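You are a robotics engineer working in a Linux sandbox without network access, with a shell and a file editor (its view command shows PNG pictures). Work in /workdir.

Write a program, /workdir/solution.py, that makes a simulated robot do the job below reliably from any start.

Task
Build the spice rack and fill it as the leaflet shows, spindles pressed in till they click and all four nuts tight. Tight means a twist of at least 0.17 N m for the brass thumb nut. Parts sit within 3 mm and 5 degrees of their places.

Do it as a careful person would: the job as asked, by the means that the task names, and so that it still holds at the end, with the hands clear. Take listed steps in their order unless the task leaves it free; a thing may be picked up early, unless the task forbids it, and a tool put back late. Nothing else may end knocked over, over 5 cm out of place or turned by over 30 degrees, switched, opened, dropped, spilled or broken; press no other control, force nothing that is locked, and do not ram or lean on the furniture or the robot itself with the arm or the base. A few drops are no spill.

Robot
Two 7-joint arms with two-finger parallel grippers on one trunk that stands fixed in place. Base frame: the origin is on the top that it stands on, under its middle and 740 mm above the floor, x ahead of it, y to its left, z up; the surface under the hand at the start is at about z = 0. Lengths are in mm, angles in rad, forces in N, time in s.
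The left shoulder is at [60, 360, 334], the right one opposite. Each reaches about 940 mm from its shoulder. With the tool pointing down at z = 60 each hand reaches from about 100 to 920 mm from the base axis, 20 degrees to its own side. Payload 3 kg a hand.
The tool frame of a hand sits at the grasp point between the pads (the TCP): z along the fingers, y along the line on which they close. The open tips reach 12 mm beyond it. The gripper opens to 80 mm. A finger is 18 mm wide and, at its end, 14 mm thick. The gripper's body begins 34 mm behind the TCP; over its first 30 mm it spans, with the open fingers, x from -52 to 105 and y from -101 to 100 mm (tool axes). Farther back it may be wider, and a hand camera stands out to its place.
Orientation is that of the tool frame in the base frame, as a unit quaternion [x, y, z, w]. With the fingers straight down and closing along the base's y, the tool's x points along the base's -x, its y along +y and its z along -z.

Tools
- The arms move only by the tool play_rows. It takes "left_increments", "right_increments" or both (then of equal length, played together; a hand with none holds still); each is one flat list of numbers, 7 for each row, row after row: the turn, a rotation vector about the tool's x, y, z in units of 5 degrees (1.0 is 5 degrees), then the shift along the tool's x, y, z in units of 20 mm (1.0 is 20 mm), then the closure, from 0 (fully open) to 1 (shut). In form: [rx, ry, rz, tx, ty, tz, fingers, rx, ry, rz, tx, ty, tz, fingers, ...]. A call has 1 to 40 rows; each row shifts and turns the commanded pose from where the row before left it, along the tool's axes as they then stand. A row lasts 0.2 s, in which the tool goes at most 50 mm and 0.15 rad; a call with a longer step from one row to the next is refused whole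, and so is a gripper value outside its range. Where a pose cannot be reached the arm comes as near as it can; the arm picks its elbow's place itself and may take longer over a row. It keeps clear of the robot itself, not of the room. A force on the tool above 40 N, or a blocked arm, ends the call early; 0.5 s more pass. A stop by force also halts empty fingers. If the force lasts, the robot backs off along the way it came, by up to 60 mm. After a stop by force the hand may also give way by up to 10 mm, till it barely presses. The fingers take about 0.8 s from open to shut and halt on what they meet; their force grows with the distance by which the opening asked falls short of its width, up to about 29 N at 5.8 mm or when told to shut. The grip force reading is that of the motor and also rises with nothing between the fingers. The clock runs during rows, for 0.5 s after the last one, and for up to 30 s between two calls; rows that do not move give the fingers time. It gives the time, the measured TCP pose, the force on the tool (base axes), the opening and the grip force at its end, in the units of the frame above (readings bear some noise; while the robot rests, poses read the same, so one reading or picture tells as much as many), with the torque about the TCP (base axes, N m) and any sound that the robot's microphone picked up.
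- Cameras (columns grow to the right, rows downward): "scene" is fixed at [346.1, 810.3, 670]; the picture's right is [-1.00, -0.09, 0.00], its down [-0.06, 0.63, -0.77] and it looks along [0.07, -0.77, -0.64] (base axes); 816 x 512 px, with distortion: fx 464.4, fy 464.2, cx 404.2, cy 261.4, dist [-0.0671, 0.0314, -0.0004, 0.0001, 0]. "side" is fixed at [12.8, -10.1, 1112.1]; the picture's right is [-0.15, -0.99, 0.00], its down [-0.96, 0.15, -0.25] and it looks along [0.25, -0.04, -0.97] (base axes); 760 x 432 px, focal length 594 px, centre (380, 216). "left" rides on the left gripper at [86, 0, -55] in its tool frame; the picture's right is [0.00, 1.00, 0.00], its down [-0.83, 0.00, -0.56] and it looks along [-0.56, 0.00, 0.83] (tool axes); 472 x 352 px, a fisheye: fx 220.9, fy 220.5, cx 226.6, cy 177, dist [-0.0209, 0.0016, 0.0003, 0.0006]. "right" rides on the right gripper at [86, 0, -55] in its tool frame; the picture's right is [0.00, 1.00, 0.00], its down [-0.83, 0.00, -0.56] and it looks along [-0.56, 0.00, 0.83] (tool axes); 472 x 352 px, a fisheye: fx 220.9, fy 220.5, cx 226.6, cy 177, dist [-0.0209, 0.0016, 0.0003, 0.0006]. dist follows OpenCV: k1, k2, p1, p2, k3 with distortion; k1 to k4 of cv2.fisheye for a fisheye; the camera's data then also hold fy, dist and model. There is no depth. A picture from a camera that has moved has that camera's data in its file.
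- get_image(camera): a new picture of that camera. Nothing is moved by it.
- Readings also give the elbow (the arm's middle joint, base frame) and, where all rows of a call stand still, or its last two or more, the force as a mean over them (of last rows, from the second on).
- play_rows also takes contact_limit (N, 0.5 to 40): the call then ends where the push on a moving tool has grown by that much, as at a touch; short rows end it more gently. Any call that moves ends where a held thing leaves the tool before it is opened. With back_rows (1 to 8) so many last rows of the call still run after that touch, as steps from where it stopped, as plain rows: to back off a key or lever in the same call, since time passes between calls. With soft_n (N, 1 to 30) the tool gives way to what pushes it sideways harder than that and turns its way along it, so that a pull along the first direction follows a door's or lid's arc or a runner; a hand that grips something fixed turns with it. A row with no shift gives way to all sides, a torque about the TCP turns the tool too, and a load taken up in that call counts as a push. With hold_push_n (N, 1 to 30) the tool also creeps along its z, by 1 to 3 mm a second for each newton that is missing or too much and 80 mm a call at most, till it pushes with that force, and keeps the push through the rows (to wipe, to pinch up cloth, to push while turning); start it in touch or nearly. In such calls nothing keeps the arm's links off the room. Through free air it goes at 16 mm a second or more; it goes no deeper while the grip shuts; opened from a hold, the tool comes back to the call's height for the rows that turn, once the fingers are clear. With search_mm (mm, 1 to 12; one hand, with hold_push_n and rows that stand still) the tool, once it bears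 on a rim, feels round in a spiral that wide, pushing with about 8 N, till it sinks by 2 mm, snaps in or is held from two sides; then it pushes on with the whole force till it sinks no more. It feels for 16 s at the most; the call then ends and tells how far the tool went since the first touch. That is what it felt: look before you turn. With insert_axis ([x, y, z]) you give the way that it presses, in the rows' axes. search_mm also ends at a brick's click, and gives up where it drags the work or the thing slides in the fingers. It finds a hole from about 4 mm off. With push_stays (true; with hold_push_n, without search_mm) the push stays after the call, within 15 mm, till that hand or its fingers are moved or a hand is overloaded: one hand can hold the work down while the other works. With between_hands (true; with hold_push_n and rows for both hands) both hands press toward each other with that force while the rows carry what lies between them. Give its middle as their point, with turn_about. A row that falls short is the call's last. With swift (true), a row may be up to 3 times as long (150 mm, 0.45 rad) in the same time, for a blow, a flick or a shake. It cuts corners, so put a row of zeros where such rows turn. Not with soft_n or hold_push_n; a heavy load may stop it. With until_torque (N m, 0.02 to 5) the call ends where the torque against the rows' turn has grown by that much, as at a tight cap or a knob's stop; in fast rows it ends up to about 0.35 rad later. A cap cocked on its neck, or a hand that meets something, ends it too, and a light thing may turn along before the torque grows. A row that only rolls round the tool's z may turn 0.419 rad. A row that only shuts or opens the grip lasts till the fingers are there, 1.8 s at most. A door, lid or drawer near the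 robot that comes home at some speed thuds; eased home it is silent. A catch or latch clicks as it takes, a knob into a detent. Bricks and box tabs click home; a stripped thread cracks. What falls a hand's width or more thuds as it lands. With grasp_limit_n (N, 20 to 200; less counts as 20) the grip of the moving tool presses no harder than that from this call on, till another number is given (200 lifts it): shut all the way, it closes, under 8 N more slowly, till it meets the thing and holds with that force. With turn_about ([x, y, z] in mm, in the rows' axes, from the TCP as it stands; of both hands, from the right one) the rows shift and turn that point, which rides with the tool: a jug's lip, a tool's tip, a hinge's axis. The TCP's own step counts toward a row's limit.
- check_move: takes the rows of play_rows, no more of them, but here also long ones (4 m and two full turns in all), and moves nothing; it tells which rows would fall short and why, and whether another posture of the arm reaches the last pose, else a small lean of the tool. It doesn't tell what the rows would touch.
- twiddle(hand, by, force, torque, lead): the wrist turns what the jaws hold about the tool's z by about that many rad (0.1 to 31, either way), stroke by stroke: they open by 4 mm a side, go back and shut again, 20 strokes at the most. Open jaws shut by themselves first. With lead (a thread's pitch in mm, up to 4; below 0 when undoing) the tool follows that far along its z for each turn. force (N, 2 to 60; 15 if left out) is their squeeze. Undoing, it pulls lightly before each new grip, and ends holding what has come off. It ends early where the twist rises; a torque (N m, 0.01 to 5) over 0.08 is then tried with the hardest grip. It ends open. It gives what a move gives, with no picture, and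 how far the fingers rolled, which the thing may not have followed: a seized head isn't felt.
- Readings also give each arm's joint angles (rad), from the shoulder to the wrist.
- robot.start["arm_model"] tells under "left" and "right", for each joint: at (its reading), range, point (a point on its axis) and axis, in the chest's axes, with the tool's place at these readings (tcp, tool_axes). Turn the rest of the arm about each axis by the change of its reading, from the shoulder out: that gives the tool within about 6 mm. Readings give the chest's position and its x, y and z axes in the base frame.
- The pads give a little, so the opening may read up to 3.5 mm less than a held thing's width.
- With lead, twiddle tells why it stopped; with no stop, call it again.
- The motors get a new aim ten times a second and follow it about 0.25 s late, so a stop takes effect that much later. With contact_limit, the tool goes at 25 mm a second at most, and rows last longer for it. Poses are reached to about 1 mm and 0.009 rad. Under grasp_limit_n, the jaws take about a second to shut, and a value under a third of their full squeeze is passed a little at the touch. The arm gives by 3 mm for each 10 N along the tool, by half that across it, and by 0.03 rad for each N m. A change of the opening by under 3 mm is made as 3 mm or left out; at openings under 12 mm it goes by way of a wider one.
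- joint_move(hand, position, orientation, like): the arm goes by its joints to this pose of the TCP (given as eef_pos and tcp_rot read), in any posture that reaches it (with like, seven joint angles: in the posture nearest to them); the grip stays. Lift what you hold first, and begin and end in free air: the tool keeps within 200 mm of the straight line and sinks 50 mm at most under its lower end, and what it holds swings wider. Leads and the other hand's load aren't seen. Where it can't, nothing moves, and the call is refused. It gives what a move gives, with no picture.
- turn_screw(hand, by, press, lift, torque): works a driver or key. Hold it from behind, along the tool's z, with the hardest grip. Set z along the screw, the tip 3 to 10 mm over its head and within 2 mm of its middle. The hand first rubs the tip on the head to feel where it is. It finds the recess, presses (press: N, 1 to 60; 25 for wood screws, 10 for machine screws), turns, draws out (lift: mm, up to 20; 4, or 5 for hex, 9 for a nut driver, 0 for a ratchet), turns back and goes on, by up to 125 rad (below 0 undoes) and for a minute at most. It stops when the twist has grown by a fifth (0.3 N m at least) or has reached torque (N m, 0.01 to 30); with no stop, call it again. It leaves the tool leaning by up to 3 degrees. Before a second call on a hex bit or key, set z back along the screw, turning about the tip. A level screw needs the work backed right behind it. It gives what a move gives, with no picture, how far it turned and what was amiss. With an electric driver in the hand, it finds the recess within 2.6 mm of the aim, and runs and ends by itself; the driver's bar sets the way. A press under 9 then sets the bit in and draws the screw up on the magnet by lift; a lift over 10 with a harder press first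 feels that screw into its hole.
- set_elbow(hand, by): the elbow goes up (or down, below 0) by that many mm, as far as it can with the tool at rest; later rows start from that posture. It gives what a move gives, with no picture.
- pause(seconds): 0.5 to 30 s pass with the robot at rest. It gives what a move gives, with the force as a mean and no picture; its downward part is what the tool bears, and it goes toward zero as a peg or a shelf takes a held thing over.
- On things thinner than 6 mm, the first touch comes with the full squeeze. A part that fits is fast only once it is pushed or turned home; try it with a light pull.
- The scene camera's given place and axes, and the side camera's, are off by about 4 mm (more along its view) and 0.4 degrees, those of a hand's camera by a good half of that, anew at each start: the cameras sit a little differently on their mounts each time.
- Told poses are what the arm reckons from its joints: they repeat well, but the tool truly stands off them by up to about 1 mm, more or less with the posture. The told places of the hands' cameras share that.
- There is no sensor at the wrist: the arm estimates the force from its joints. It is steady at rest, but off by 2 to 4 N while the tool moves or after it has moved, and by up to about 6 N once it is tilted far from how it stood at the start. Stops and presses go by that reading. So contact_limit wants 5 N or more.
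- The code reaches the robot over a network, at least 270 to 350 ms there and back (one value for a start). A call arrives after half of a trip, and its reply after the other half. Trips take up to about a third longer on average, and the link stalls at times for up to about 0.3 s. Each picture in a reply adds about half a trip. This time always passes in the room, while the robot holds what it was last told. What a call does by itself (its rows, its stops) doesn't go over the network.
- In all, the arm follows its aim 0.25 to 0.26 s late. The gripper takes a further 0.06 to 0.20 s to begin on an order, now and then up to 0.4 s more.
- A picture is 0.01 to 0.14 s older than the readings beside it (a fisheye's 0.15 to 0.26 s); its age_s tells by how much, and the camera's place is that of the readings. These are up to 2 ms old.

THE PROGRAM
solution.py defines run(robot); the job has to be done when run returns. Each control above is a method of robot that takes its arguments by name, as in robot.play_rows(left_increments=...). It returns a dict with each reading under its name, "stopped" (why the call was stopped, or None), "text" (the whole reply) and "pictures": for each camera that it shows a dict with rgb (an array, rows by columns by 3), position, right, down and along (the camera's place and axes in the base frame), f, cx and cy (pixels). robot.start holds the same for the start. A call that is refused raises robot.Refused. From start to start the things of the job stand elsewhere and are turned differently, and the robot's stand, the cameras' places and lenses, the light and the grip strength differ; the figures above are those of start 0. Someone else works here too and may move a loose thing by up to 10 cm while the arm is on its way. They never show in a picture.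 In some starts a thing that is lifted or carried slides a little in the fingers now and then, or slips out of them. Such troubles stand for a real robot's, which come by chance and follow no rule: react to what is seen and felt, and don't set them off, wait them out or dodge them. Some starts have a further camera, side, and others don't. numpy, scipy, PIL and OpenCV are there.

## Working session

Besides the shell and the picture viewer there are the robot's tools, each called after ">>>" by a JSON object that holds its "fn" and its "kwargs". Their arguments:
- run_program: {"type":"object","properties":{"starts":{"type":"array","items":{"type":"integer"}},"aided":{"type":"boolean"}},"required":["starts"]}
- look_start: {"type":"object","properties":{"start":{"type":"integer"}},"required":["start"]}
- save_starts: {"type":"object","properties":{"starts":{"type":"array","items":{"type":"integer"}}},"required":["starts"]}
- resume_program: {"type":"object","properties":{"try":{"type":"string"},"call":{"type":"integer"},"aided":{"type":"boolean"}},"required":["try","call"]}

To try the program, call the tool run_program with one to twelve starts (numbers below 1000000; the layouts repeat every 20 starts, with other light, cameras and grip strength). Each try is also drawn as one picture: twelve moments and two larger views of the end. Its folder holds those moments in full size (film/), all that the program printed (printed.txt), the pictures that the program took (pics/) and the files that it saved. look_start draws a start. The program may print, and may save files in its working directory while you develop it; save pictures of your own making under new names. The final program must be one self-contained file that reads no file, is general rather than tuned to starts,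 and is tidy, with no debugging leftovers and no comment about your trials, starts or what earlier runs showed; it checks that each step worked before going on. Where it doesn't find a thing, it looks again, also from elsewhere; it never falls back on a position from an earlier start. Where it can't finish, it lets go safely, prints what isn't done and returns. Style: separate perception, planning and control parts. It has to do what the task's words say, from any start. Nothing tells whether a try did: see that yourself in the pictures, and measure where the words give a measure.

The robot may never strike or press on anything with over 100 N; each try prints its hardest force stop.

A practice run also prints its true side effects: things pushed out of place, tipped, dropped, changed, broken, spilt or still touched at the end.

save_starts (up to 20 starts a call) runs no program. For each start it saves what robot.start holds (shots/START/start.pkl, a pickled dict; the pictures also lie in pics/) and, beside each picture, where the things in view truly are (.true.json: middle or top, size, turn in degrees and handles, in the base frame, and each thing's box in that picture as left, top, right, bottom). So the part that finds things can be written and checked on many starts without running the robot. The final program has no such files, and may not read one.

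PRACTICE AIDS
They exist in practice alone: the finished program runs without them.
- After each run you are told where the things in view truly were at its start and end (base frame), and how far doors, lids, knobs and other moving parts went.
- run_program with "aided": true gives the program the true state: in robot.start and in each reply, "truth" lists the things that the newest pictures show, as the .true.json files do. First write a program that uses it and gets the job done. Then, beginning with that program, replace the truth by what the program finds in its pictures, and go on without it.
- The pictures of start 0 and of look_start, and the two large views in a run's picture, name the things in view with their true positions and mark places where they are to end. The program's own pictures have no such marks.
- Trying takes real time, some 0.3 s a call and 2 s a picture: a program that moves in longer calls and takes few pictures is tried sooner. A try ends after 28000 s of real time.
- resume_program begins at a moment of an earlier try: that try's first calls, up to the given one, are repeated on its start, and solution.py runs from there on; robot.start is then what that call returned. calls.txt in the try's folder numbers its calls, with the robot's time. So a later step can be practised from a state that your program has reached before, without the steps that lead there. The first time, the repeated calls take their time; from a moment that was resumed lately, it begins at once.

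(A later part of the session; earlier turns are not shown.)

```bash
cd /workdir && cat src/g_control.py src/a_geometry.py src/b_parts.py
```

```text
# ======================================================================================================
# Control
# ======================================================================================================

class Setback(Exception):
    """A step did not work; it may be tried again after a new look."""


class Refusal(Setback):
    """The robot would not make a move."""


class Arm:
    """One arm: its readings, its moves and its camera."""

    def __init__(self, robot, name, readings):
        self.robot, self.name, self.readings = robot, name, readings
        model = robot.start['arm_model'][name]
        self.chain = Chain(model, np.array(robot.start['chest position'], float))
        self.lens = Lens(robot.start['pictures'][name], self.tool)
        self.aim = self.tool
        self.closure = 0.0
        self.other, self.load, self.sounds = None, None, []

    def reading(self, name):
        return np.array(self.readings[f'{self.name}_{name}'], float)

    @property
    def tool(self):
        return pose(self.reading('eef_pos'), Rotation.from_quat(self.reading('tcp_rot')).as_matrix())

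    @property
    def posture(self):
        return self.reading('joint angles')

    @property
    def opening(self):
        return float(self.reading('opening'))

    def hand(self):
        """The hand and what it holds, as spheres in the tool frame."""
        return np.concatenate([hand_spheres(self.opening)] + [solid.spheres() for solid in self.held()])

    def held(self):
        return self.load.solids() if self.load else []

    def body(self):
        return self.chain.filled(self.posture, self.hand())

    def call(self, control, **arguments):
        try:
            reply = getattr(self.robot, control)(**arguments)
        except self.robot.Refused as refusal:
            raise Refusal(f'{control} was refused: {refusal}')
        self.readings.update(reply)
        self.sounds.append(str(reply.get('heard') or ''))
        return reply

    def play(self, poses, **options):
        """Leads the tool through the poses, one row each; tells whether a touch that the options ask for ended that."""
        for first in range(0, len(poses), 40):
            rows = []
            for goal in poses[first:first + 40]:
                step = inverse(self.aim) @ goal
                rows += [*rotation_vector(step[:3, :3]) / np.radians(5), *step[:3, 3] / 20, self.closure]
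                self.aim = goal
            reply = self.call('play_rows', **{f'{self.name}_increments': [float(v) for v in rows]}, **options)
            distance, angle = apart(self.aim, self.tool)
            fell_short = 'out of reach' in reply['text'] and (distance > 2.5 or angle > 0.03)
            if reply['stopped'] or fell_short:
                self.aim = self.tool
                if options and reply['stopped'] and 'held thing' not in reply['stopped']:
                    return True
                raise Setback(f'the {self.name} hand did not get there: {reply["stopped"] or "out of reach"}')
        return False

    def line(self, goal, step=30.0, **options):
        """Moves the tool straight to a pose, by at most `step` in each row; tells what `play` tells."""
        start = self.aim
        spin = rotation_vector(start[:3, :3].T @ goal[:3, :3])
        count = int(max(apart(start, goal)[0] / step, np.linalg.norm(spin) / 0.12)) + 1
        shares = np.arange(1, count + 1) / count
        return self.play([pose(start[:3, 3] + s * (goal[:3, 3] - start[:3, 3]), (start @ turn(*s * spin))[:3, :3])
                          for s in shares], **options)

    def follow(self, postures):
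        """Goes by the joints through the postures, in legs that keep the tool near their chords.

        A leg that cannot be finished is gone back along, so that the arm is not left in a tight place.
        """
        for goal in postures:
            start = self.posture
            path = self.chain.forward(np.linspace(start, goal, 9))[:, :3, 3]
            bow = np.linalg.norm(path - np.linspace(path[0], path[-1], 9), axis=1).max()
            legs = np.linspace(start, goal, int(max(np.sqrt(bow / 45), np.abs(goal - start)[:6].max() / 1.6)) + 2)
            for before, posture in zip(legs, legs[1:]):
                try:
                    self._swing(posture)
                except Setback:
                    self.chain.failed.append(self.posture)
                    with suppress(Setback):
                        self._swing(before)
                    raise

    def _swing(self, posture):
        tool = self.chain.forward(posture)[0]
        try:
            reply = self.call('joint_move', hand=self.name, position=tool[:3, 3].tolist(), like=posture.tolist(),
                              orientation=Rotation.from_matrix(tool[:3, :3]).as_quat().tolist())
        except Refusal:
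            way = self.chain.forward(np.linspace(self.posture, posture, 60))
            pace = max(apart(*pair)[0] / 25 + apart(*pair)[1] / 0.12 for pair in zip(way, way[1:]))
            self.play(way[::-max(int(1 / max(pace, 0.01)), 1)][::-1])
            return
        self.aim = tool
        if reply['stopped'] or apart(tool, self.tool)[0] > 8:
            self.aim = self.tool
            raise Setback(f'the {self.name} arm did not get there: {reply["stopped"] or "out of reach"}')

    def open_to(self, width):
        self.closure = float(np.clip(1 - width / 80, 0, 1))
        self.play([self.aim])

    def look(self):
        picture = self.call('get_image', camera=self.name)['pictures'][self.name]
        own = self.body()[:(self.chain.links <= 3).sum()]
        return View(picture, self.lens, self.tool, self.opening, np.concatenate([own, self.other.body()]), self.held())

    def feel_in(self, push, radius):
        """Feels round in a spiral for the hole that the held thing rests beside."""
        self.play([self.aim] * 2, hold_push_n=push, search_mm=radius, insert_axis=(-self.aim[2, :3]).tolist())
        self.aim = self.tool

    def twiddle(self, by, torque, **options):
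        """Turns what stands between the jaws; tells whether the twist rose to the torque, and how far the fingers rolled."""
        reply = self.call('twiddle', hand=self.name, by=by, torque=torque, **options)
        self.aim, self.closure = self.tool, 1 - self.opening / 80
        if reply['stopped'] and 'twist' not in reply['stopped']:
            raise Setback(f'the turning was stopped: {reply["stopped"]}')
        return bool(reply['stopped']), abs(float(reply.get('fingers rolled') or 0))
"""Builds the spice rack of the leaflet and fills it.

The file has five parts: geometry and the shapes of the parts, perception, planning, control, and the
job itself. Lengths are in mm, angles in rad, poses are 4 x 4 matrices in the robot's base frame.
"""
import itertools
from contextlib import contextmanager, suppress

import cv2
import numpy as np
from scipy.sparse.csgraph import dijkstra
from scipy.spatial.transform import Rotation

LEVEL = 1


def note(text, level=1):
    if level <= LEVEL:
        print(text)


# ======================================================================================================
# Geometry
# ======================================================================================================

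def pose(position=(0, 0, 0), rotation=None):
    result = np.eye(4)
    result[:3, 3] = position
    if rotation is not None:
        result[:3, :3] = rotation
    return result


def shift(x=0.0, y=0.0, z=0.0):
    return pose((x, y, z))


def turn(x=0.0, y=0.0, z=0.0):
    return pose(rotation=Rotation.from_rotvec((x, y, z)).as_matrix())


def on_table(x, y, yaw=0.0, z=0.0):
    return shift(x, y, z) @ turn(z=yaw)


def inverse(frame):
    return pose(-frame[:3, :3].T @ frame[:3, 3], frame[:3, :3].T)


def carry(frame, points):
    """Points of a frame, given in its parent frame."""
    return np.asarray(points, float) @ frame[:3, :3].T + frame[:3, 3]


def yaw_of(frame):
    return np.arctan2(frame[1, 0], frame[0, 0])


def tilt_of(frame):
    return np.arccos(np.clip(frame[2, 2], -1, 1))


def rotation_vector(matrix):
    return Rotation.from_matrix(matrix).as_rotvec()


def apart(first, second):
    """Distance and angle between two poses."""
    step = inverse(first) @ second
    return np.linalg.norm(step[:3, 3]), np.linalg.norm(rotation_vector(step[:3, :3]))


def unit(vectors):
    return vectors / (np.linalg.norm(vectors, axis=-1, keepdims=True) + 1e-12)


class Solid:
    """A box, or a cylinder about its z, with the pose of its middle and its half sizes."""

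    def __init__(self, frame, half, is_round=False, colour=None):
        self.frame, self.half, self.is_round, self.colour = frame, np.asarray(half, float), is_round, colour

    def moved(self, frame):
        return Solid(frame @ self.frame, self.half, self.is_round, self.colour)

    def grown(self, margin):
        return Solid(self.frame, self.half + margin, self.is_round, self.colour)

    @property
    def extent(self):
        """Half sizes along the axes of the parent frame."""
        return np.abs(self.frame[:3, :3]) @ self.half

    def local(self, points):
        return (points - self.frame[:3, 3]) @ self.frame[:3, :3]

    def distance(self, points):
        """Signed distance of points from the surface."""
        p = np.abs(self.local(points))
        if self.is_round:
            a, b = np.hypot(p[..., 0], p[..., 1]) - self.half[0], p[..., 2] - self.half[2]
            return np.hypot(np.maximum(a, 0), np.maximum(b, 0)) + np.minimum(np.maximum(a, b), 0)
        p -= self.half
        deepest = np.maximum(np.maximum(p[..., 0], p[..., 1]), p[..., 2])
        np.maximum(p, 0, out=p)
        return np.sqrt(np.einsum('...i,...i', p, p)) + np.minimum(deepest, 0)

    def hit(self, eye, rays):
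        """How far each ray from the eye goes till it meets the solid; infinite if it misses."""
        o, d = self.local(eye), rays @ self.frame[:3, :3]
        d = np.where(np.abs(d) < 1e-9, 1e-9, d)
        low, high = (-self.half - o) / d, (self.half - o) / d
        enter, leave = np.minimum(low, high).max(-1), np.maximum(low, high).min(-1)
        if self.is_round:
            a, b = (d[..., :2] ** 2).sum(-1), d[..., :2] @ o[:2]
            square = b * b - a * (o[:2] @ o[:2] - self.half[0] ** 2)
            root = np.sqrt(np.maximum(square, 0))
            enter = np.where(square > 0, np.maximum(enter, (-b - root) / a), np.inf)
            leave = np.minimum(leave, (-b + root) / a)
        return np.where((enter < leave) & (enter > 0), enter, np.inf)

    def spheres(self, largest=12.0):
        """Spheres (x, y, z, radius) that fill the solid."""
        radius = self.half[0] if self.is_round else min(self.half.min(), largest)
        reach = np.maximum(self.half - radius, 0)
        grid = [np.linspace(-r, r, int(np.ceil(r / max(radius, 7.0) * 1.2)) + 1) for r in reach]
        centres = carry(self.frame, np.stack(np.meshgrid(*grid), -1).reshape(-1, 3))
        return np.column_stack([centres, np.full(len(centres), radius + 1.5)])


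def box(x, y, z, colour=None):
    """A box from three ranges; a single number stands for a size about zero."""
    spans = np.array([(-s / 2, s / 2) if np.isscalar(s) else s for s in (x, y, z)], float)
    return Solid(pose(spans.mean(1)), (spans[:, 1] - spans[:, 0]) / 2, False, colour)


def cylinder(radius, z, colour=None, x=0.0, y=0.0):
    return Solid(shift(x, y, (z[0] + z[1]) / 2), (radius, radius, (z[1] - z[0]) / 2), True, colour)


# ======================================================================================================
# The parts: each frame has its origin under the part's middle, x along the part and z up
# ======================================================================================================

COLOURS = ('red', 'yellow', 'green', 'black')
SHELF_TOP = 18.0
STUD_X, STUD_Y, STUD_TOP = 127.0, 38.0, 89.0
SPINDLE_X = (-56.0, 0.0, 56.0)
POCKET_X = (-84.0, -28.0, 28.0, 84.0)
SHEET = shift(z=6) @ turn(x=np.radians(60))
DIAGRAM_DISCS = carry(SHEET, [(u, 44, 0) for u in (44.6, 81.8, 119.0, 156.2)])


def jar_shape(colour):
    return [cylinder(22, (76, 92), colour), cylinder(22, (0, 76))]


SHAPES = {
    'shelf': [box(276, 96, (0, SHELF_TOP), 'warm')]
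    + [cylinder(2.6, (SHELF_TOP, STUD_TOP), None, x, y) for x in (-STUD_X, STUD_X) for y in (-STUD_Y, STUD_Y)],
    'holder': [box(150, (-21, 69), (0, 16), 'warm'), box(120, 27, (16, 38))],
    'leaflet': [box((9, 193), (12, 77), (0, 0.2), 'warm').moved(SHEET)],
    'back board': [box(226, 9, (0, 60), 'warm')],
    'spindle': [cylinder(6.5, (10, 60), 'warm'), cylinder(3.4, (0, 10), 'warm'), cylinder(2.6, (60, 68), 'warm')],
    'end board': [box(96, 22, (0, 50), 'warm')],
    'grooved rail': [box(276, 20, (0, 10), 'warm')],
    'bored rail': [box(276, 20, (0, 10), 'warm')],
    'nut': [cylinder(10.5, (0, 14), 'warm'), cylinder(7, (14, 17), 'warm')],
    **{f'{colour} jar': jar_shape(colour) for colour in COLOURS},
}
EASEL = [box(424, (-3, 299), (-30, 1)).moved(SHEET), box(424, (60, 215), (0, 100))]


class Thing:
    """A part, the holder or the leaflet, and its place: on the table, or in the frame of what supports it."""

    def __init__(self, kind, place=None, support=None):
        self.kind, self.place, self.support = kind, place, support
        self.missing, self.fitted, self.seat = place is None, False, None

    @property
    def frame(self):
        return self.place if self.support is None else self.support.frame @ self.place

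    @property
    def root(self):
        return self.support or self

    @property
    def shape(self):
        return SHAPES[self.kind]

    def solids(self):
        return [solid.moved(self.frame) for solid in (EASEL if self.kind == 'leaflet' else self.shape)]


def hand_solids(opening):
    """The parts of the hand that its own camera sees, in the tool frame."""
    solids = [box(40, 202, (-70, -34))]
    for side in (-1, 1):
        for inner, outer, z, width in ((-1.5, 14, (-14, 12), 19), (6, 21, (-26, -12), 21), (3, 27, (-36, -22), 22)):
            solids.append(box(width, sorted((side * (opening / 2 + inner), side * (opening / 2 + outer))), z))
    return solids
```

```bash
cd /workdir && cat src/c0_cameras.py src/c1_fit.py
```

```text
# ======================================================================================================
# Perception: cameras
# ======================================================================================================

FAR = 5000.0


def camera_pose(picture):
    axes = np.column_stack([picture['right'], picture['down'], picture['along']])
    return pose(picture['position'], Rotation.from_matrix(axes).as_matrix())


class Lens:
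    """A hand camera: its optics, its told seat on the tool, and the error found in that seat."""

    def __init__(self, picture, tool):
        self.focal = np.array([picture['f'], picture.get('fy', picture['f'])], float)
        self.centre = np.array([picture['cx'], picture['cy']], float)
        self.bend = np.array(picture.get('dist', np.zeros(4)), float)[:4]
        self.seats = [inverse(tool) @ camera_pose(picture)]
        self.error = np.eye(4)
        height, width = picture['rgb'].shape[:2]
        self.size = np.array([width, height])
        grid = np.stack(np.meshgrid(np.arange(0, width, 2), np.arange(0, height, 2)), -1) + 0.5
        self.grid_rays = self.rays(grid)
        self.lit = self.grid_rays[..., 2] > np.cos(1.03)

    @property
    def seat(self):
        mean = np.mean(self.seats, 0)
        return pose(mean[:3, 3], Rotation.from_matrix(mean[:3, :3]).as_matrix())

    def spread(self, angle):
        square = angle * angle
        k = self.bend
        return 1 + square * (k[0] + square * (k[1] + square * (k[2] + square * k[3])))

    def pixels(self, points):
        radius = np.hypot(points[..., 0], points[..., 1]) + 1e-9
        angle = np.minimum(np.arctan2(radius, points[..., 2]), 1.6)
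        return self.centre + self.focal * points[..., :2] * (angle * self.spread(angle) / radius)[..., None]

    def rays(self, pixels):
        flat = (pixels - self.centre) / self.focal
        angle = radius = np.linalg.norm(flat, axis=-1, keepdims=True)
        for _ in range(4):
            angle = radius / self.spread(angle)
        return np.concatenate([unit(flat) * np.sin(angle), np.cos(angle)], -1)


def ramp(values, low, high):
    return np.clip((values - low) / (high - low), 0, 1)


def sample(image, pixels):
    flat = pixels.reshape(-1, pixels.shape[-2], 2).astype(np.float32)
    return cv2.remap(image, flat, None, cv2.INTER_LINEAR).reshape(pixels.shape[:-1])


def nearest_hit(eye, rays, solids):
    """How far each ray goes till it meets one of the solids."""
    depth = np.full(rays.shape[:-1], np.inf)
    for solid in solids:
        towards = solid.frame[:3, 3] - eye
        distance, radius = np.linalg.norm(towards), np.linalg.norm(solid.half)
        near = rays @ towards > (np.sqrt(distance ** 2 - radius ** 2) if distance > radius else -np.inf)
        if near.any():
            depth[near] = np.minimum(depth[near], solid.hit(eye, rays[near]))
    return depth


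class View:
    """One picture of a hand camera, with colours taken relative to the table's.

    `limbs` are the spheres (x, y, z, radius) that the arms filled when it was taken, and `load` is the
    shape of what the hand held, in the tool frame.
    """

    def __init__(self, picture, lens, tool, opening, limbs, load=()):
        self.lens, self.opening, self.limbs, self.load = lens, opening, limbs, load
        self.told = camera_pose(picture)
        lens.seats.append(inverse(tool) @ self.told)
        self.tool = self.told @ inverse(lens.seat)
        self.rgb = picture['rgb']
        self.table_colour = self._table_colour()

    @property
    def frame(self):
        return self.told @ self.lens.error

    @property
    def eye(self):
        return self.frame[:3, 3]

    def hand(self, margin=2.0, loaded=True):
        solids = hand_solids(self.opening) + list(self.load if loaded else ())
        return [solid.grown(margin).moved(self.tool) for solid in solids]

    def pixels(self, points, frame=None):
        frame = self.frame if frame is None else frame
        return self.lens.pixels((points - frame[:3, 3]) @ frame[:3, :3])

    def shows(self, points, border=3):
        pixels = self.pixels(points)
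        within = ((pixels > border) & (pixels < self.lens.size - 1 - border)).all(-1)
        return within & (unit(points - self.eye) @ self.frame[:3, 2] > np.cos(1.04 - border / self.lens.focal[0]))

    def sees(self, points, solids):
        """Which points are in the picture with none of the solids, and no part of the hand, before them."""
        ranges = np.linalg.norm(points - self.eye, axis=-1)
        return self.shows(points) & (nearest_hit(self.eye, unit(points - self.eye), solids + self.hand()) > ranges - 2)

    def depth(self, solids, spheres=()):
        """Distance to the solids and spheres for every second pixel."""
        depth = nearest_hit(self.eye, self.lens.grid_rays @ self.frame[:3, :3].T, solids)
        for sphere in spheres:
            towards = (sphere[:3] - self.eye) @ self.frame[:3, :3]
            edge = np.sqrt(max(towards @ towards - sphere[3] ** 2, 1.0))
            depth[(self.lens.grid_rays @ towards > edge) & (depth > edge)] = edge
        return depth

    def sight(self, solids, spheres=()):
        """How far each pixel sees before it comes near the solids or spheres."""
        depth = np.where(self.lens.lit, np.minimum(self.depth(solids, spheres), FAR), 0).astype(np.float32)
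        depth = cv2.erode(depth, np.ones((3, 3), np.uint8), borderValue=0)
        return cv2.resize(depth, tuple(self.lens.size.tolist()), interpolation=cv2.INTER_NEAREST)

    def _table_colour(self):
        rays = self.lens.grid_rays @ self.frame[:3, :3].T
        ground = self.eye + rays * (self.eye[2] / np.maximum(-rays[..., 2:], 0.05))
        colours = cv2.resize(self.rgb, rays.shape[1::-1], interpolation=cv2.INTER_AREA).astype(float) + 1
        plain = (self.lens.lit & np.isinf(self.depth(self.hand(4.0))) & (colours.min(-1) > 45)
                 & (colours.max(-1) < 1.7 * colours.min(-1)))
        on_top = plain & (ground[..., 0] > -50) & (ground[..., 0] < 650) & (np.abs(ground[..., 1]) < 520)
        chosen = colours[on_top if on_top.sum() > 1500 else plain if plain.any() else self.lens.lit]
        return np.median(chosen / chosen[:, 1:2], 0) * np.percentile(chosen[:, 1], 60)

    def relative(self, blur=0.6):
        return cv2.GaussianBlur((self.rgb / self.table_colour).astype(np.float32), (0, 0), blur) + 0.03

    def contrast(self, colour):
        """A picture that is about 0 on the table and about 1 on things of the colour."""
        red, green, blue = cv2.split(self.relative())
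        if colour == 'green':
            return (green - red) / (green + red) / 0.38
        if colour == 'black':
            return (0.95 - np.maximum(red, green)) / 0.62
        return (red - blue) / (0.45 if colour == 'warm' else 0.7)

    def likeness(self, colour):
        """How surely each pixel is of the colour, from 0 to 1; 'warm' is wood, brass, red or yellow."""
        red, green, blue = cv2.split(self.relative())
        warmth, redness = np.log(red / blue), np.log(red / green)
        dark = ramp(0.56 - np.maximum(red, green) + np.clip(-warmth, 0, 0.2), 0, 0.14)
        if colour == 'table':
            return ramp(0.3 - np.abs(warmth), 0, 0.14) * ramp(0.16 - np.abs(redness), 0, 0.08) * (1 - dark)
        if colour == 'warm':
            return cv2.morphologyEx(ramp(warmth, 0.25, 0.55) * ramp(redness, 0.0, 0.08), cv2.MORPH_CLOSE, np.ones((3, 3)))
        if colour == 'red':
            return ramp(redness, 0.35, 0.6) * ramp(redness - 0.65 * warmth, 0, 0.15)
        if colour == 'yellow':
            return ramp(warmth, 0.5, 0.85) * ramp(0.3 * warmth - redness, 0, 0.08) * ramp(redness, -0.1, 0)
        if colour == 'green':
            return ramp(-redness, 0.2, 0.38) * ramp(-warmth, -0.2, 0)
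        return dark * ramp(0.15 - warmth, 0, 0.15) * ramp(redness, -0.35, -0.2)


# ======================================================================================================
# Perception: fitting the parts' outlines to pictures
# ======================================================================================================

def rim_of(solid, eye, spacing):
    """Points on the outline of a solid as seen from the eye, and the outline's direction at each."""
    o, half = solid.local(eye), solid.half
    points, tangents = [np.zeros((0, 3))], [np.zeros((0, 3))]

    def add_line(middle, axis, reach):
        count = int(np.clip(2 * reach / spacing, 1, 60))
        along = np.eye(3)[axis]
        points.append(middle + ((np.arange(count) + 0.5) / count * 2 - 1)[:, None] * reach * 0.97 * along)
        tangents.append(np.tile(along, (count, 1)))

    if solid.is_round:
        angles = np.linspace(0, 2 * np.pi, int(np.clip(2 * np.pi * half[0] / spacing, 10, 60)), endpoint=False)
        out = np.column_stack([np.cos(angles), np.sin(angles), 0 * angles])
        for side in (-1, 1):
            edge = (out @ o > half[0]) != (side * o[2] > half[2])
            points.append(out[edge] * half[0] + (0, 0, side * half[2]))
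            tangents.append(np.cross((0, 0, 1), out[edge]))
            if np.hypot(o[0], o[1]) > half[0]:
                angle = np.arctan2(o[1], o[0]) + side * np.arccos(half[0] / np.hypot(o[0], o[1]))
                add_line(half[0] * np.array([np.cos(angle), np.sin(angle), 0]), 2, half[2])
    else:
        for axis, first, second in ((0, 1, 2), (1, 2, 0), (2, 0, 1)):
            for a, b in ((1, 1), (1, -1), (-1, 1), (-1, -1)):
                if (a * o[first] > half[first]) != (b * o[second] > half[second]) and half[axis] > 1:
                    add_line(a * half[first] * np.eye(3)[first] + b * half[second] * np.eye(3)[second], axis, half[axis])
    return carry(solid.frame, np.concatenate(points)), np.concatenate(tangents) @ solid.frame[:3, :3].T


class Edges:
    """Where a picture shows a thing's outline against the table, next to where the model has it."""

    def __init__(self, view, solids, others, reach, images):
        self.view = view
        eye, focal = view.eye, view.lens.focal[0]
        rows = [np.zeros((0, 7))]
        for solid in solids:
            if solid.colour is None:
                continue
            spacing = 2.5 * max(solid.distance(eye[None])[0], 60) / focal
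            points, tangents = rim_of(solid, eye, spacing)
            outward = unit(np.cross(tangents, points - eye))
            outward *= np.sign(((points - solid.frame[:3, 3]) * outward).sum(1))[:, None]
            ranges = np.linalg.norm(points - eye, axis=1)
            rays = unit(unit(points - eye) + np.array([-2.5, 0.7, 2, 4])[:, None, None] / focal * outward)
            foreign = nearest_hit(eye, rays, others)
            clear = (view.shows(points, 4) & (foreign[0] > ranges) & np.isinf(foreign[1:]).all(0)
                     & np.isinf(nearest_hit(eye, rays[1:], solids)).all(0))
            if not clear.any():
                continue
            points, tangents, outward = points[clear], tangents[clear], outward[clear]
            pixels = view.pixels(points)
            along = unit(view.pixels(points + 0.1 * tangents) - pixels)
            normals = view.pixels(points + 0.1 * outward) - pixels
            normals = unit(normals - (normals * along).sum(1, keepdims=True) * along)
            if (view, solid.colour) not in images:
                images[view, solid.colour] = view.contrast(solid.colour)
            offsets, found = self._search(images[view, solid.colour], pixels, normals, reach)
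            rows.append(np.column_stack([points, normals, (normals * pixels).sum(1) + offsets, found]))
        rows = np.concatenate(rows)
        self.points, self.normals, self.places, self.found = rows[:, :3], rows[:, 3:5], rows[:, 5], rows[:, 6] > 0

    @staticmethod
    def _search(image, pixels, normals, reach):
        steps = np.arange(-reach - 3, reach + 3.1, 0.5)
        profiles = sample(image, pixels[:, None] + steps[:, None] * normals[:, None])
        inside, outside = (profiles[:, 1:-11] + profiles[:, 3:-9]) / 2, (profiles[:, 9:-3] + profiles[:, 11:-1]) / 2
        fall = profiles[:, 5:-7] - profiles[:, 7:-5]
        merit = np.minimum(inside, 0.9) - 1.5 * np.abs(outside) + fall - 0.25 * np.abs(steps[6:-6]) / reach
        best, rows = merit.argmax(1), np.arange(len(pixels))
        window = best[:, None] + np.arange(2, 11)
        drops = np.maximum(profiles[rows[:, None], window - 1] - profiles[rows[:, None], window + 1], 0) ** 2
        offsets = (drops * steps[window]).sum(1) / (drops.sum(1) + 1e-9)
        return offsets, (inside - outside)[rows, best] > np.maximum(0.25, np.abs(outside[rows, best]) * 0.8)

    def misses(self, motion, camera):
        pixels = self.view.pixels(carry(motion, self.points), camera)
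        return self.places - (self.normals * pixels).sum(1)


def small_motion(values):
    """A pose from three shifts and three turns, the turns in mm at a lever of 100 mm."""
    return pose(values[:3], Rotation.from_rotvec(np.asarray(values[3:]) / 100).as_matrix())


STANDING = (15, 15, 0, 0, 0, 15)
STANDING_ROUND = (15, 15, 0, 0, 0, 0)


class Fit:
    """The pose at which a shape's outline best matches the views.

    `freedom` tells how far each of the six ways of moving (about `pivot`) may be off. With `in_hand` the
    pose is relative to the tool. With `calibrate` the seat of the views' camera is corrected as well.
    """

    def __init__(self, shape, frame, views, others, freedom, reaches=(8, 4, 2, 2), pivot=None, in_hand=False,
                 calibrate=False):
        self.frame, self.share, self.count = frame, 0.0, 0
        pivot = pose(frame[:3, 3]) if pivot is None else pivot
        limits = np.array([*freedom, *(np.array([3, 3, 3, 0.6, 0.6, 0.6]) * calibrate), 0.4], float)
        free = np.flatnonzero(limits)
        values, images = np.zeros(13), {}
        self.doubt = limits[:6].copy()
        lens, seat = views[0].lens, views[0].lens.error
        bases = [view.tool if in_hand else np.eye(4) for view in views]

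        def motion(v):
            return pivot @ small_motion(v[:6]) @ inverse(pivot)

        for reach in reaches:
            undo = inverse(motion(values))
            edges = [Edges(view, [s.moved(base @ self.frame) for s in shape], others + view.hand(loaded=not in_hand),
                           reach, images) for view, base in zip(views, bases)]
            found = np.concatenate([e.found for e in edges])
            self.count = len(found)
            if found.sum() < 6:
                self.share = 0.0
                break

            def misses(v):
                step, error = motion(v) @ undo, seat @ small_motion(v[6:12])
                return np.concatenate([e.misses(base @ step @ inverse(base), e.view.told @ error if calibrate else None)
                                       for e, base in zip(edges, bases)]) - v[12]

            now = misses(values)
            slopes = np.column_stack([(now - misses(values + 0.1 * np.eye(13)[i])) / 0.1 for i in free])
            change = np.zeros(len(free))
            for scale in (reach / 2, reach / 3, reach / 4, reach / 4):
                weights = found / (1 + ((now - slopes @ change) / scale) ** 2) ** 2
                normal = (slopes.T * weights) @ slopes + np.diag(limits[free] ** -2.0)
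                change = np.linalg.solve(normal, (slopes.T * weights) @ now - values[free] / limits[free] ** 2)
            values[free] += change
            self.frame = motion(values) @ frame
            if calibrate:
                lens.error = seat @ small_motion(values[6:12])
            self.share = float(np.mean(found & (np.abs(now - slopes @ change) < 1.2)))
            spread = np.zeros(13)
            spread[free] = np.sqrt(np.diag(np.linalg.inv(normal)))
            self.doubt = spread[:6]
        self.values = values
```

```bash
cd /workdir && cat src/c2_search.py dev/devlog.py dev/smoke.py dev/build.sh
```

```text
# ======================================================================================================
# Perception: searching the table
# ======================================================================================================

CELL = 4.0
WHOLE_TABLE = ((-90, 690), (-780, 780))


class Search:
    """Maps of where some views show things standing on the table, with what is known already left out.

    A spot lies under a thing only if the whole column over it has the thing's colour, so that even a
    single view gives a footprint.
    """

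    def __init__(self, views, fixed, area=WHOLE_TABLE):
        self.views = views
        self.grid = np.stack(np.meshgrid(*(np.arange(*span, CELL) for span in area)), -1)
        self.sight = {view: view.sight(view.hand(4.0) + fixed, view.limbs) for view in views}
        self.unexplained = {view: np.ones_like(self.sight[view], bool) for view in views}
        self.rays, self.images = {}, {}

    def leave_out(self, solids):
        for view in self.views:
            sight = view.sight(solids)
            self.sight[view] = np.minimum(self.sight[view], sight)
            self.unexplained[view] &= sight == FAR

    def _slice(self, view, z, colour):
        """For the grid at a height: whether the view can tell, the colour's likeness and the table's."""
        if (view, z) not in self.rays:
            points = np.dstack([self.grid, np.full(self.grid.shape[:2], z)])
            pixels = np.clip(np.round(view.pixels(points)), 0, view.lens.size - 1)
            self.rays[view, z] = ((pixels[..., 1] * view.lens.size[0] + pixels[..., 0]).astype(np.int32),
                                  np.linalg.norm(points - view.eye, axis=-1).astype(np.int16))
        for name in (colour, 'table'):
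            if (view, name) not in self.images:
                self.images[view, name] = view.likeness(name)
        pixels, distances = self.rays[view, z]
        seen = self.sight[view].take(pixels) > distances
        if colour == 'warm':
            seen &= self.unexplained[view].take(pixels)
        return seen, self.images[view, colour].take(pixels), seen * self.images[view, 'table'].take(pixels)

    def footprints(self, colour, low, high):
        """Near 1 where the colour fills the heights from low to high, near -1 on bare table."""
        heights = sorted({round(z) for z in np.linspace(low, high, 2 + int((high - low) / 25))})
        total, weight = 0.0, 0.03
        for view in self.views:
            seen, like, bare = zip(*(self._slice(view, z, colour) for z in heights))
            seen, like, bare = np.min(seen, 0), np.min(like, 0), np.max(bare, 0)
            nearness = np.float32(300) / self.rays[view, heights[0]][1]
            nearness *= nearness * nearness
            total = total + nearness * (seen * like - bare)
            weight = weight + nearness * np.maximum(seen, bare)
        return (total / weight).astype(np.float32)

    def peaks(self, scores, count, spacing):
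        """The indices of the highest scores that lie at least the spacing apart."""
        scores, found = scores.copy(), []
        for _ in range(count):
            found.append(np.unravel_index(scores.argmax(), scores.shape))
            scores[np.linalg.norm(self.grid - self.grid[found[-1]], axis=-1) < spacing] = -np.inf
        return found

    def candidates(self, shape, count, widest_yaw=np.pi / 2, yaw_before=0.0):
        """The likeliest poses of a shape on the table, best first, each with a score up to 1."""
        solids = [solid for solid in shape if solid.colour and solid.extent[0] * solid.extent[1] > 70]
        spans = [(s.frame[2, 3] - s.extent[2] + 2, s.frame[2, 3] + s.extent[2] - 2) for s in solids]
        maps = [self.footprints(solid.colour, *span) for solid, span in zip(solids, spans)]
        ground = self.footprints(solids[0].colour, 2, np.max(spans))
        reach = max(np.linalg.norm(solid.frame[:2, 3]) + np.linalg.norm(solid.extent[:2]) for solid in solids)
        steps = CELL * np.arange(-int(reach / CELL) - 5, int(reach / CELL) + 6)
        spots = np.stack([*np.meshgrid(steps, steps), np.zeros((len(steps),) * 2)], -1)
        turns = 0 if all(s.is_round and tilt_of(s.frame) < 0.1 for s in solids) else int(widest_yaw * (reach + 13) / 7)
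        yaws = yaw_before + np.arange(-turns, max(turns, 1)) * widest_yaw / max(turns, 1)
        cores = [-min(4, 0.4 * solid.extent[:2].min()) for solid in solids]

        def mean_over(area, values):
            return cv2.filter2D(values, -1, (area / area.sum()).astype(np.float32), borderType=cv2.BORDER_CONSTANT)

        scores = []
        for yaw in yaws:
            turned = carry(turn(z=-yaw), spots)
            distances = [solid.distance(turned + (0, 0, solid.frame[2, 3])) for solid in solids]
            inside = np.mean([mean_over(distance < core, values) for distance, core, values in zip(distances, cores, maps)], 0)
            around = -mean_over(np.abs(np.min(distances, 0) - 8) < 5, ground)
            scores.append(np.minimum(inside, (inside + 2 * around) / 3))
        best, which = np.max(scores, 0), np.argmax(scores, 0)
        return [(float(best[i]), on_table(*self.grid[i], yaws[which[i]])) for i in self.peaks(best, count, 20)]

    def diagram(self):
        """A score, the leaflet's pose, and the colours of its row of jar lids from left to right."""
        height, pitch = DIAGRAM_DISCS[0, 2], DIAGRAM_DISCS[1, 0] - DIAGRAM_DISCS[0, 0]
        maps = {colour: cv2.GaussianBlur(self.footprints(colour, height, height), (0, 0), 1.2) for colour in COLOURS}
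        best = (-np.inf, None, None)
        for red, green in itertools.product(*(self.peaks(maps[colour], 8, 25) for colour in ('red', 'green'))):
            for order in itertools.permutations(COLOURS):
                step = (self.grid[green] - self.grid[red]) / (order.index('green') - order.index('red'))
                row = self.grid[red] + np.outer(np.arange(4) - order.index('red'), step)
                facing = step[0] * row[0, 1] > step[1] * row[0, 0]
                if facing and abs(np.linalg.norm(step) - pitch) < 7:
                    cells = (row - self.grid[0, 0]) / CELL
                    score = np.mean([sample(maps[colour], cell[None, None])[0, 0] for colour, cell in zip(order, cells)])
                    if score > best[0]:
                        middle = on_table(*row.mean(0), np.arctan2(step[1], step[0]))
                        best = (score, middle @ shift(*-DIAGRAM_DISCS.mean(0)[:2]), order)
        return best


def darkness(views, frame, spots, plain_spots, others):
    """By how much some spots of a part look darker than others that pair with them, as a logarithm."""
    total, weight = 0.0, 1e-30
    points = carry(frame, [spots, plain_spots])
    for view in views:
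        ranges = np.linalg.norm(points[0] - view.eye, axis=-1)
        weights = view.sees(points, others).all(0) * ((view.eye[2] - points[0, :, 2]) / ranges ** 2) ** 4
        values = np.log(sample(view.relative()[..., 0].copy(), view.pixels(points)) + 0.05)
        total, weight = total + weights @ (values[1] - values[0]), weight + weights.sum()
    return total / weight


def bare_share(views, solid, others):
    """The share of a solid's top in whose place the views show bare table."""
    spans = np.maximum(solid.half[:2] * (0.7 if solid.is_round else 1) - 4, 0)
    grid = np.meshgrid(*(np.linspace(-span, span, int(span / 6) + 2) for span in spans), solid.half[2] - 3)
    points = carry(solid.frame, np.stack(grid, -1).reshape(-1, 3))
    total, weight = 0.0, 0.2
    for view in views:
        seen = view.sees(points, others) * np.minimum(250 / np.linalg.norm(points - view.eye, axis=1), 1) ** 3
        if seen.any():
            total += (seen * sample(view.likeness('table'), view.pixels(points)[None])[0]).mean()
            weight += seen.mean()
    return total / weight


class Bench:
    """What is believed about the things on the table, kept up to date from views."""

    def __init__(self, fixed):
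        self.fixed, self.jar_order = fixed, None
        self.leaflet, self.shelf, self.holder = Thing('leaflet'), Thing('shelf'), Thing('holder')
        self.landmarks = [self.leaflet, *(Thing(f'{colour} jar') for colour in COLOURS), self.shelf]
        self.things = [*self.landmarks, self.holder, Thing('back board', shift(z=16), self.holder),
                       *(Thing('spindle', shift(x, 48, 6), self.holder) for x in (-50, 0, 50)),
                       *map(Thing, ['grooved rail', 'bored rail'] + 2 * ['end board'] + 4 * ['nut'])]

    def of(self, kind):
        return [thing for thing in self.things if thing.kind == kind]

    def missing(self):
        return [thing for thing in self.things if thing.missing]

    def loose(self):
        """The parts that stand on the table by themselves."""
        return [thing for thing in self.things if thing.support is None and not thing.missing
                and thing not in (self.leaflet, self.shelf, self.holder)]

    def solids(self, *without):
        """The solids of all things in known places, but for some things and what they support."""
        return [solid for thing in self.things if not thing.root.missing and thing not in without
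                and thing.root not in without for solid in thing.solids()]

    def outline(self, thing):
        """The shape of a thing together with what it supports."""
        return thing.shape + [s.moved(part.place) for part in self.things if part.support is thing for s in part.shape]

    def fit(self, thing, frame, views, reaches=(8, 4, 2, 2), **options):
        freedom = STANDING_ROUND if thing.shape[0].is_round else STANDING
        return Fit(self.outline(thing), frame, views, self.fixed + self.solids(thing), freedom, reaches, **options)

    def take_stock(self, views, wanted):
        """Searches the whole table for those of the wanted things that are missing."""
        search = Search(views, self.fixed)
        search.leave_out(self.solids())
        for thing in [thing for thing in wanted if thing.missing]:
            if thing is self.leaflet:
                score, frame, self.jar_order = search.diagram()
                note(f'leaflet {score:.2f} {self.jar_order}', 2)
                if score > 0.45:
                    thing.place, thing.missing = self.fit(thing, frame, views).frame, False
            else:
                self._spot(thing, search, (4, 2, 2))
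            if not thing.missing:
                search.leave_out([s for part in self.things if part.root is thing for s in part.solids()])

    def _spot(self, thing, search, reaches):
        """Takes the best of the places that a search offers for a thing, if it is good enough."""
        best, before = 0.75, thing.place
        if before is None:
            offers = search.candidates(self.outline(thing), 3, np.pi if thing is self.holder else np.pi / 2)
        else:
            offers = search.candidates(self.outline(thing), 3, np.pi / 2, yaw_of(before))
        for score, frame in offers:
            if score > max(0.35, offers[0][0] - 0.15):
                fit = self.fit(thing, frame, search.views, reaches)
                merit = score + 0.6 * fit.share
                if before is not None:
                    merit += 0.15 * (np.linalg.norm(frame[:2, 3] - before[:2, 3]) < 15)
                note(f'  spot {thing.kind} {score:.2f} {fit.share:.2f} {np.round(fit.frame[:2, 3])}' + (f' d {np.round(fit.frame[:2, 3] - before[:2, 3], 1)}' if before is not None else ''), 3)
                if merit > best:
                    best, thing.place, thing.missing = merit, fit.frame, False

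    def tell_apart(self, shelf_views, views):
        """Settles on which side of the shelf the groove lies, and which rail is the bored one."""
        side = [(x, STUD_Y, SHELF_TOP) for x in (-100, -84, -28, 28, 84, 100)]
        groove = darkness(shelf_views, self.shelf.frame, side, np.multiply(side, (1, -1, 1)), self.fixed + self.solids(self.shelf))
        if groove < 0:
            self.shelf.place = self.shelf.place @ turn(z=np.pi)
        rails = sorted(self.of('grooved rail') + self.of('bored rail'), key=lambda rail: self.holes(rail, views))
        rails[0].kind, rails[1].kind = 'grooved rail', 'bored rail'
        note(f'groove {groove:.2f} holes {np.round([self.holes(r, views) for r in rails], 2)}', 2)

    def holes(self, rail, views):
        """How plainly a rail shows the three holes of the bored one."""
        spots = [(x, 0, 10) for x in SPINDLE_X]
        return darkness(views, rail.frame, spots, np.add(spots, (20, 0, 0)), self.fixed + self.solids(rail))

    def examine(self, thing, views):
        """Settles from close by what the look at the whole left open about a part that is to be taken."""
        if thing.kind == 'back board' and thing.support is self.holder:
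            fit = Fit(thing.shape, thing.frame, views, self.fixed + self.solids(thing), (6, 0.7, 0, 0, 0, 0.5), pivot=thing.frame)
            note(f'  board {np.round(fit.values[[0, 1, 5]], 1)} {fit.share:.2f}', 3)
            thing.place = inverse(self.holder.frame) @ fit.frame

    def follow_up(self, views, target):
        """Finds the target anew near its place, and any thing that the views show to have been moved."""
        doubted = [target] if target else []
        for thing in self.things:
            if thing.support is None and not thing.missing and thing not in (self.leaflet, target):
                if bare_share(views, thing.solids()[0], self.fixed + self.solids(thing)) > 0.25:
                    doubted.append(thing)
        for thing in doubted:
            thing.missing = True
        for thing in doubted:
            reach = 130 + np.linalg.norm(thing.shape[0].half[:2])
            search = Search(views, self.fixed, [(middle - reach, middle + reach) for middle in thing.place[:2, 3]])
            search.leave_out(self.solids())
            self._spot(thing, search, (8, 4, 2, 2))
        return [thing for thing in doubted if thing.missing]


class _Log:
    def __init__(s, robot):
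        import time, pickle, glob
        s._r = robot; s.start = robot.start; s.Refused = robot.Refused; s.items = []; s.t0 = time.time(); s.n = 0; s.old = []; s.lines = []
        replay = globals().get('REPLAY')
        if replay:
            s.start, items = pickle.load(open(glob.glob(f'/workdir/runs/{replay[0]}/log.pkl')[0], 'rb')); s.old = items[:replay[1]]
        s.quiet = bool(s.old); s.out = open('notes.txt', 'w'); s.keep = open('log.stream', 'wb'); pickle.dump(s.start, s.keep)
    def __getattr__(s, name):
        import pickle
        def f(**k):
            s.n += 1
            try: r = getattr(s._r, name)(**k)
            except s._r.Refused as e:
                pickle.dump((name, k, str(e)), s.keep); note(f'REFUSED {name} {str(e)[:150]}', 3); raise
            pickle.dump((name, k, r if name == 'get_image' else {a: b for a, b in r.items() if a != 'pictures'}), s.keep); s.keep.flush()
            s.time = r.get('time') or s.time
            if name == 'get_image': s.truth = r.get('truth') or []
            extra = [l for l in r['text'].split('\n') if l and not l.startswith(('time', 'left_', 'right_', 'chest', 'left joints', 'right joints', 'taken', 'truth', 'stops so far'))]
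            if r.get('stopped') and r['stopped'] not in ' '.join(extra): extra.append('stopped: ' + r['stopped'])
            extra = [e for e in extra if 'by as much as was asked' not in e]
            if extra: note(f'    {name}: ' + ' | '.join(extra).replace('the twist at the wrist rose to the torque asked for','torque').replace('the commanded pose now lies on the row\'s line, as far along as the tool got','')[:400], 3)
            return r
        return f


_run = run
def run(robot):
    import time, pickle
    global note
    log = _Log(robot); log.time = 0
    def note(text, level=1):
        log.out.write(f'[{log.n} {log.time or 0:.0f}s] {text}\n'); log.out.flush()
        if level <= LEVEL: print(f'[{log.n}] {text}'[:110])
    states = open('states.stream', 'wb'); follow = Bench.follow_up; stock = Bench.take_stock
    def keep(self, tag, views, target=None):
        pickle.dump((log.n, tag, len(views), self.things.index(target) if target else None, [(t.kind, t.place, t.support and t.support.kind, t.missing, t.fitted) for t in self.things],
                     [(v.lens.error, [(s.frame, s.half, s.is_round, s.colour) for s in v.load]) for v in views]), states); states.flush()
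    def follow_up(self, views, target): keep(self, 'follow', views, target); r = follow(self, views, target); target and check(target, target.frame, np.eye(4)); return r
    def take_stock(self, views, w): stock(self, views, w); keep(self, 'stock', views)
    Bench.follow_up, Bench.take_stock = follow_up, take_stock
    NAMES = {'rack shelf board': 'shelf', 'gallery spindle': 'spindle', 'brass thumb nut': 'nut', 'paprika jar': 'red jar', 'turmeric jar': 'yellow jar', 'oregano jar': 'green jar', 'pepper jar': 'black jar'}
    def check(*a):
        try: check1(*a)
        except Exception as e: note(f'check failed {e!r}', 3)
    def check1(thing, frame, axes):
        kind = thing.kind
        if kind == 'holder': kind, frame = 'back board', frame @ shift(z=16)
        T = [t for t in log.truth if NAMES.get(t['name'], t['name']) == kind]
        if T:
            mid = (frame @ shift(z=T[0]['size'][2] / 2))[:3, 3]; t = min(T, key=lambda t: np.linalg.norm(mid - t['centre']))
            d = (t['yaw'] + 90 * (kind == 'end board') - np.degrees(yaw_of(frame)) + 90) % 180 - 90
            if np.linalg.norm(mid - t['centre']) < 60: note(f'  TRUE {"held " if axes[2, 2] < 0.9 else ""}{kind} {np.round((t["centre"] - mid) @ axes[:3, :3], 1)} tilt {t["tilt"]}' + ('' if SHAPES[kind][0].is_round else f' yaw {d:.1f}'), 3)
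    measure = Job.measure_load
    def measure_load(self, arm, views):
        check(arm.load, arm.tool @ arm.load.place, on_table(0, 0, np.arctan2(-arm.tool[0, 1], arm.tool[1, 1])) @ DOWN)
        pickle.dump((log.n, 'load', len(views), arm.load.kind, arm.load.place), states)
        return measure(self, arm, views)
    Job.measure_load = measure_load
    try: _run(log)
    except Exception:
        import traceback; print(traceback.format_exc()[-700:]); note(traceback.format_exc(), 3)
    print('calls %d sim %.0f real %.0f cpu %.0f' % (log.n, log.time or 0, time.time() - log.t0, time.process_time()))
"ideal robot: moves exactly; pictures are replayed from a run as long as the calls match"
import sys,os,runpy,numpy as np
sys.path.insert(0,'/workdir/dev')
from common import log
st,it=log(sys.argv[1]); os.makedirs('/tmp/smoke',exist_ok=True); os.chdir('/tmp/smoke')
class Done(BaseException): pass
class R:
    start=st; i=0
    class Refused(Exception): pass
    def __getattr__(s,name):
        def f(**k):
            n,kk,r=it[R.i]; R.i+=1
            if n!=name or R.i>int(sys.argv[2]): raise Done(f'{R.i} {n} vs {name}')
            if isinstance(r,str): raise R.Refused(r)
            return r
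        return f
try: runpy.run_path('/workdir/solution.py')['run'](R())
except Done as e: print('diverged/ended at',e)
#!/bin/bash
# usage: build.sh [tail files in dev/...]   (no args = final file)
cd /workdir; cat src/*.py > dev/sol.py; cp dev/sol.py solution.py
for f in "$@"; do cat dev/$f.py >> solution.py; done
python3 -m py_compile solution.py
```

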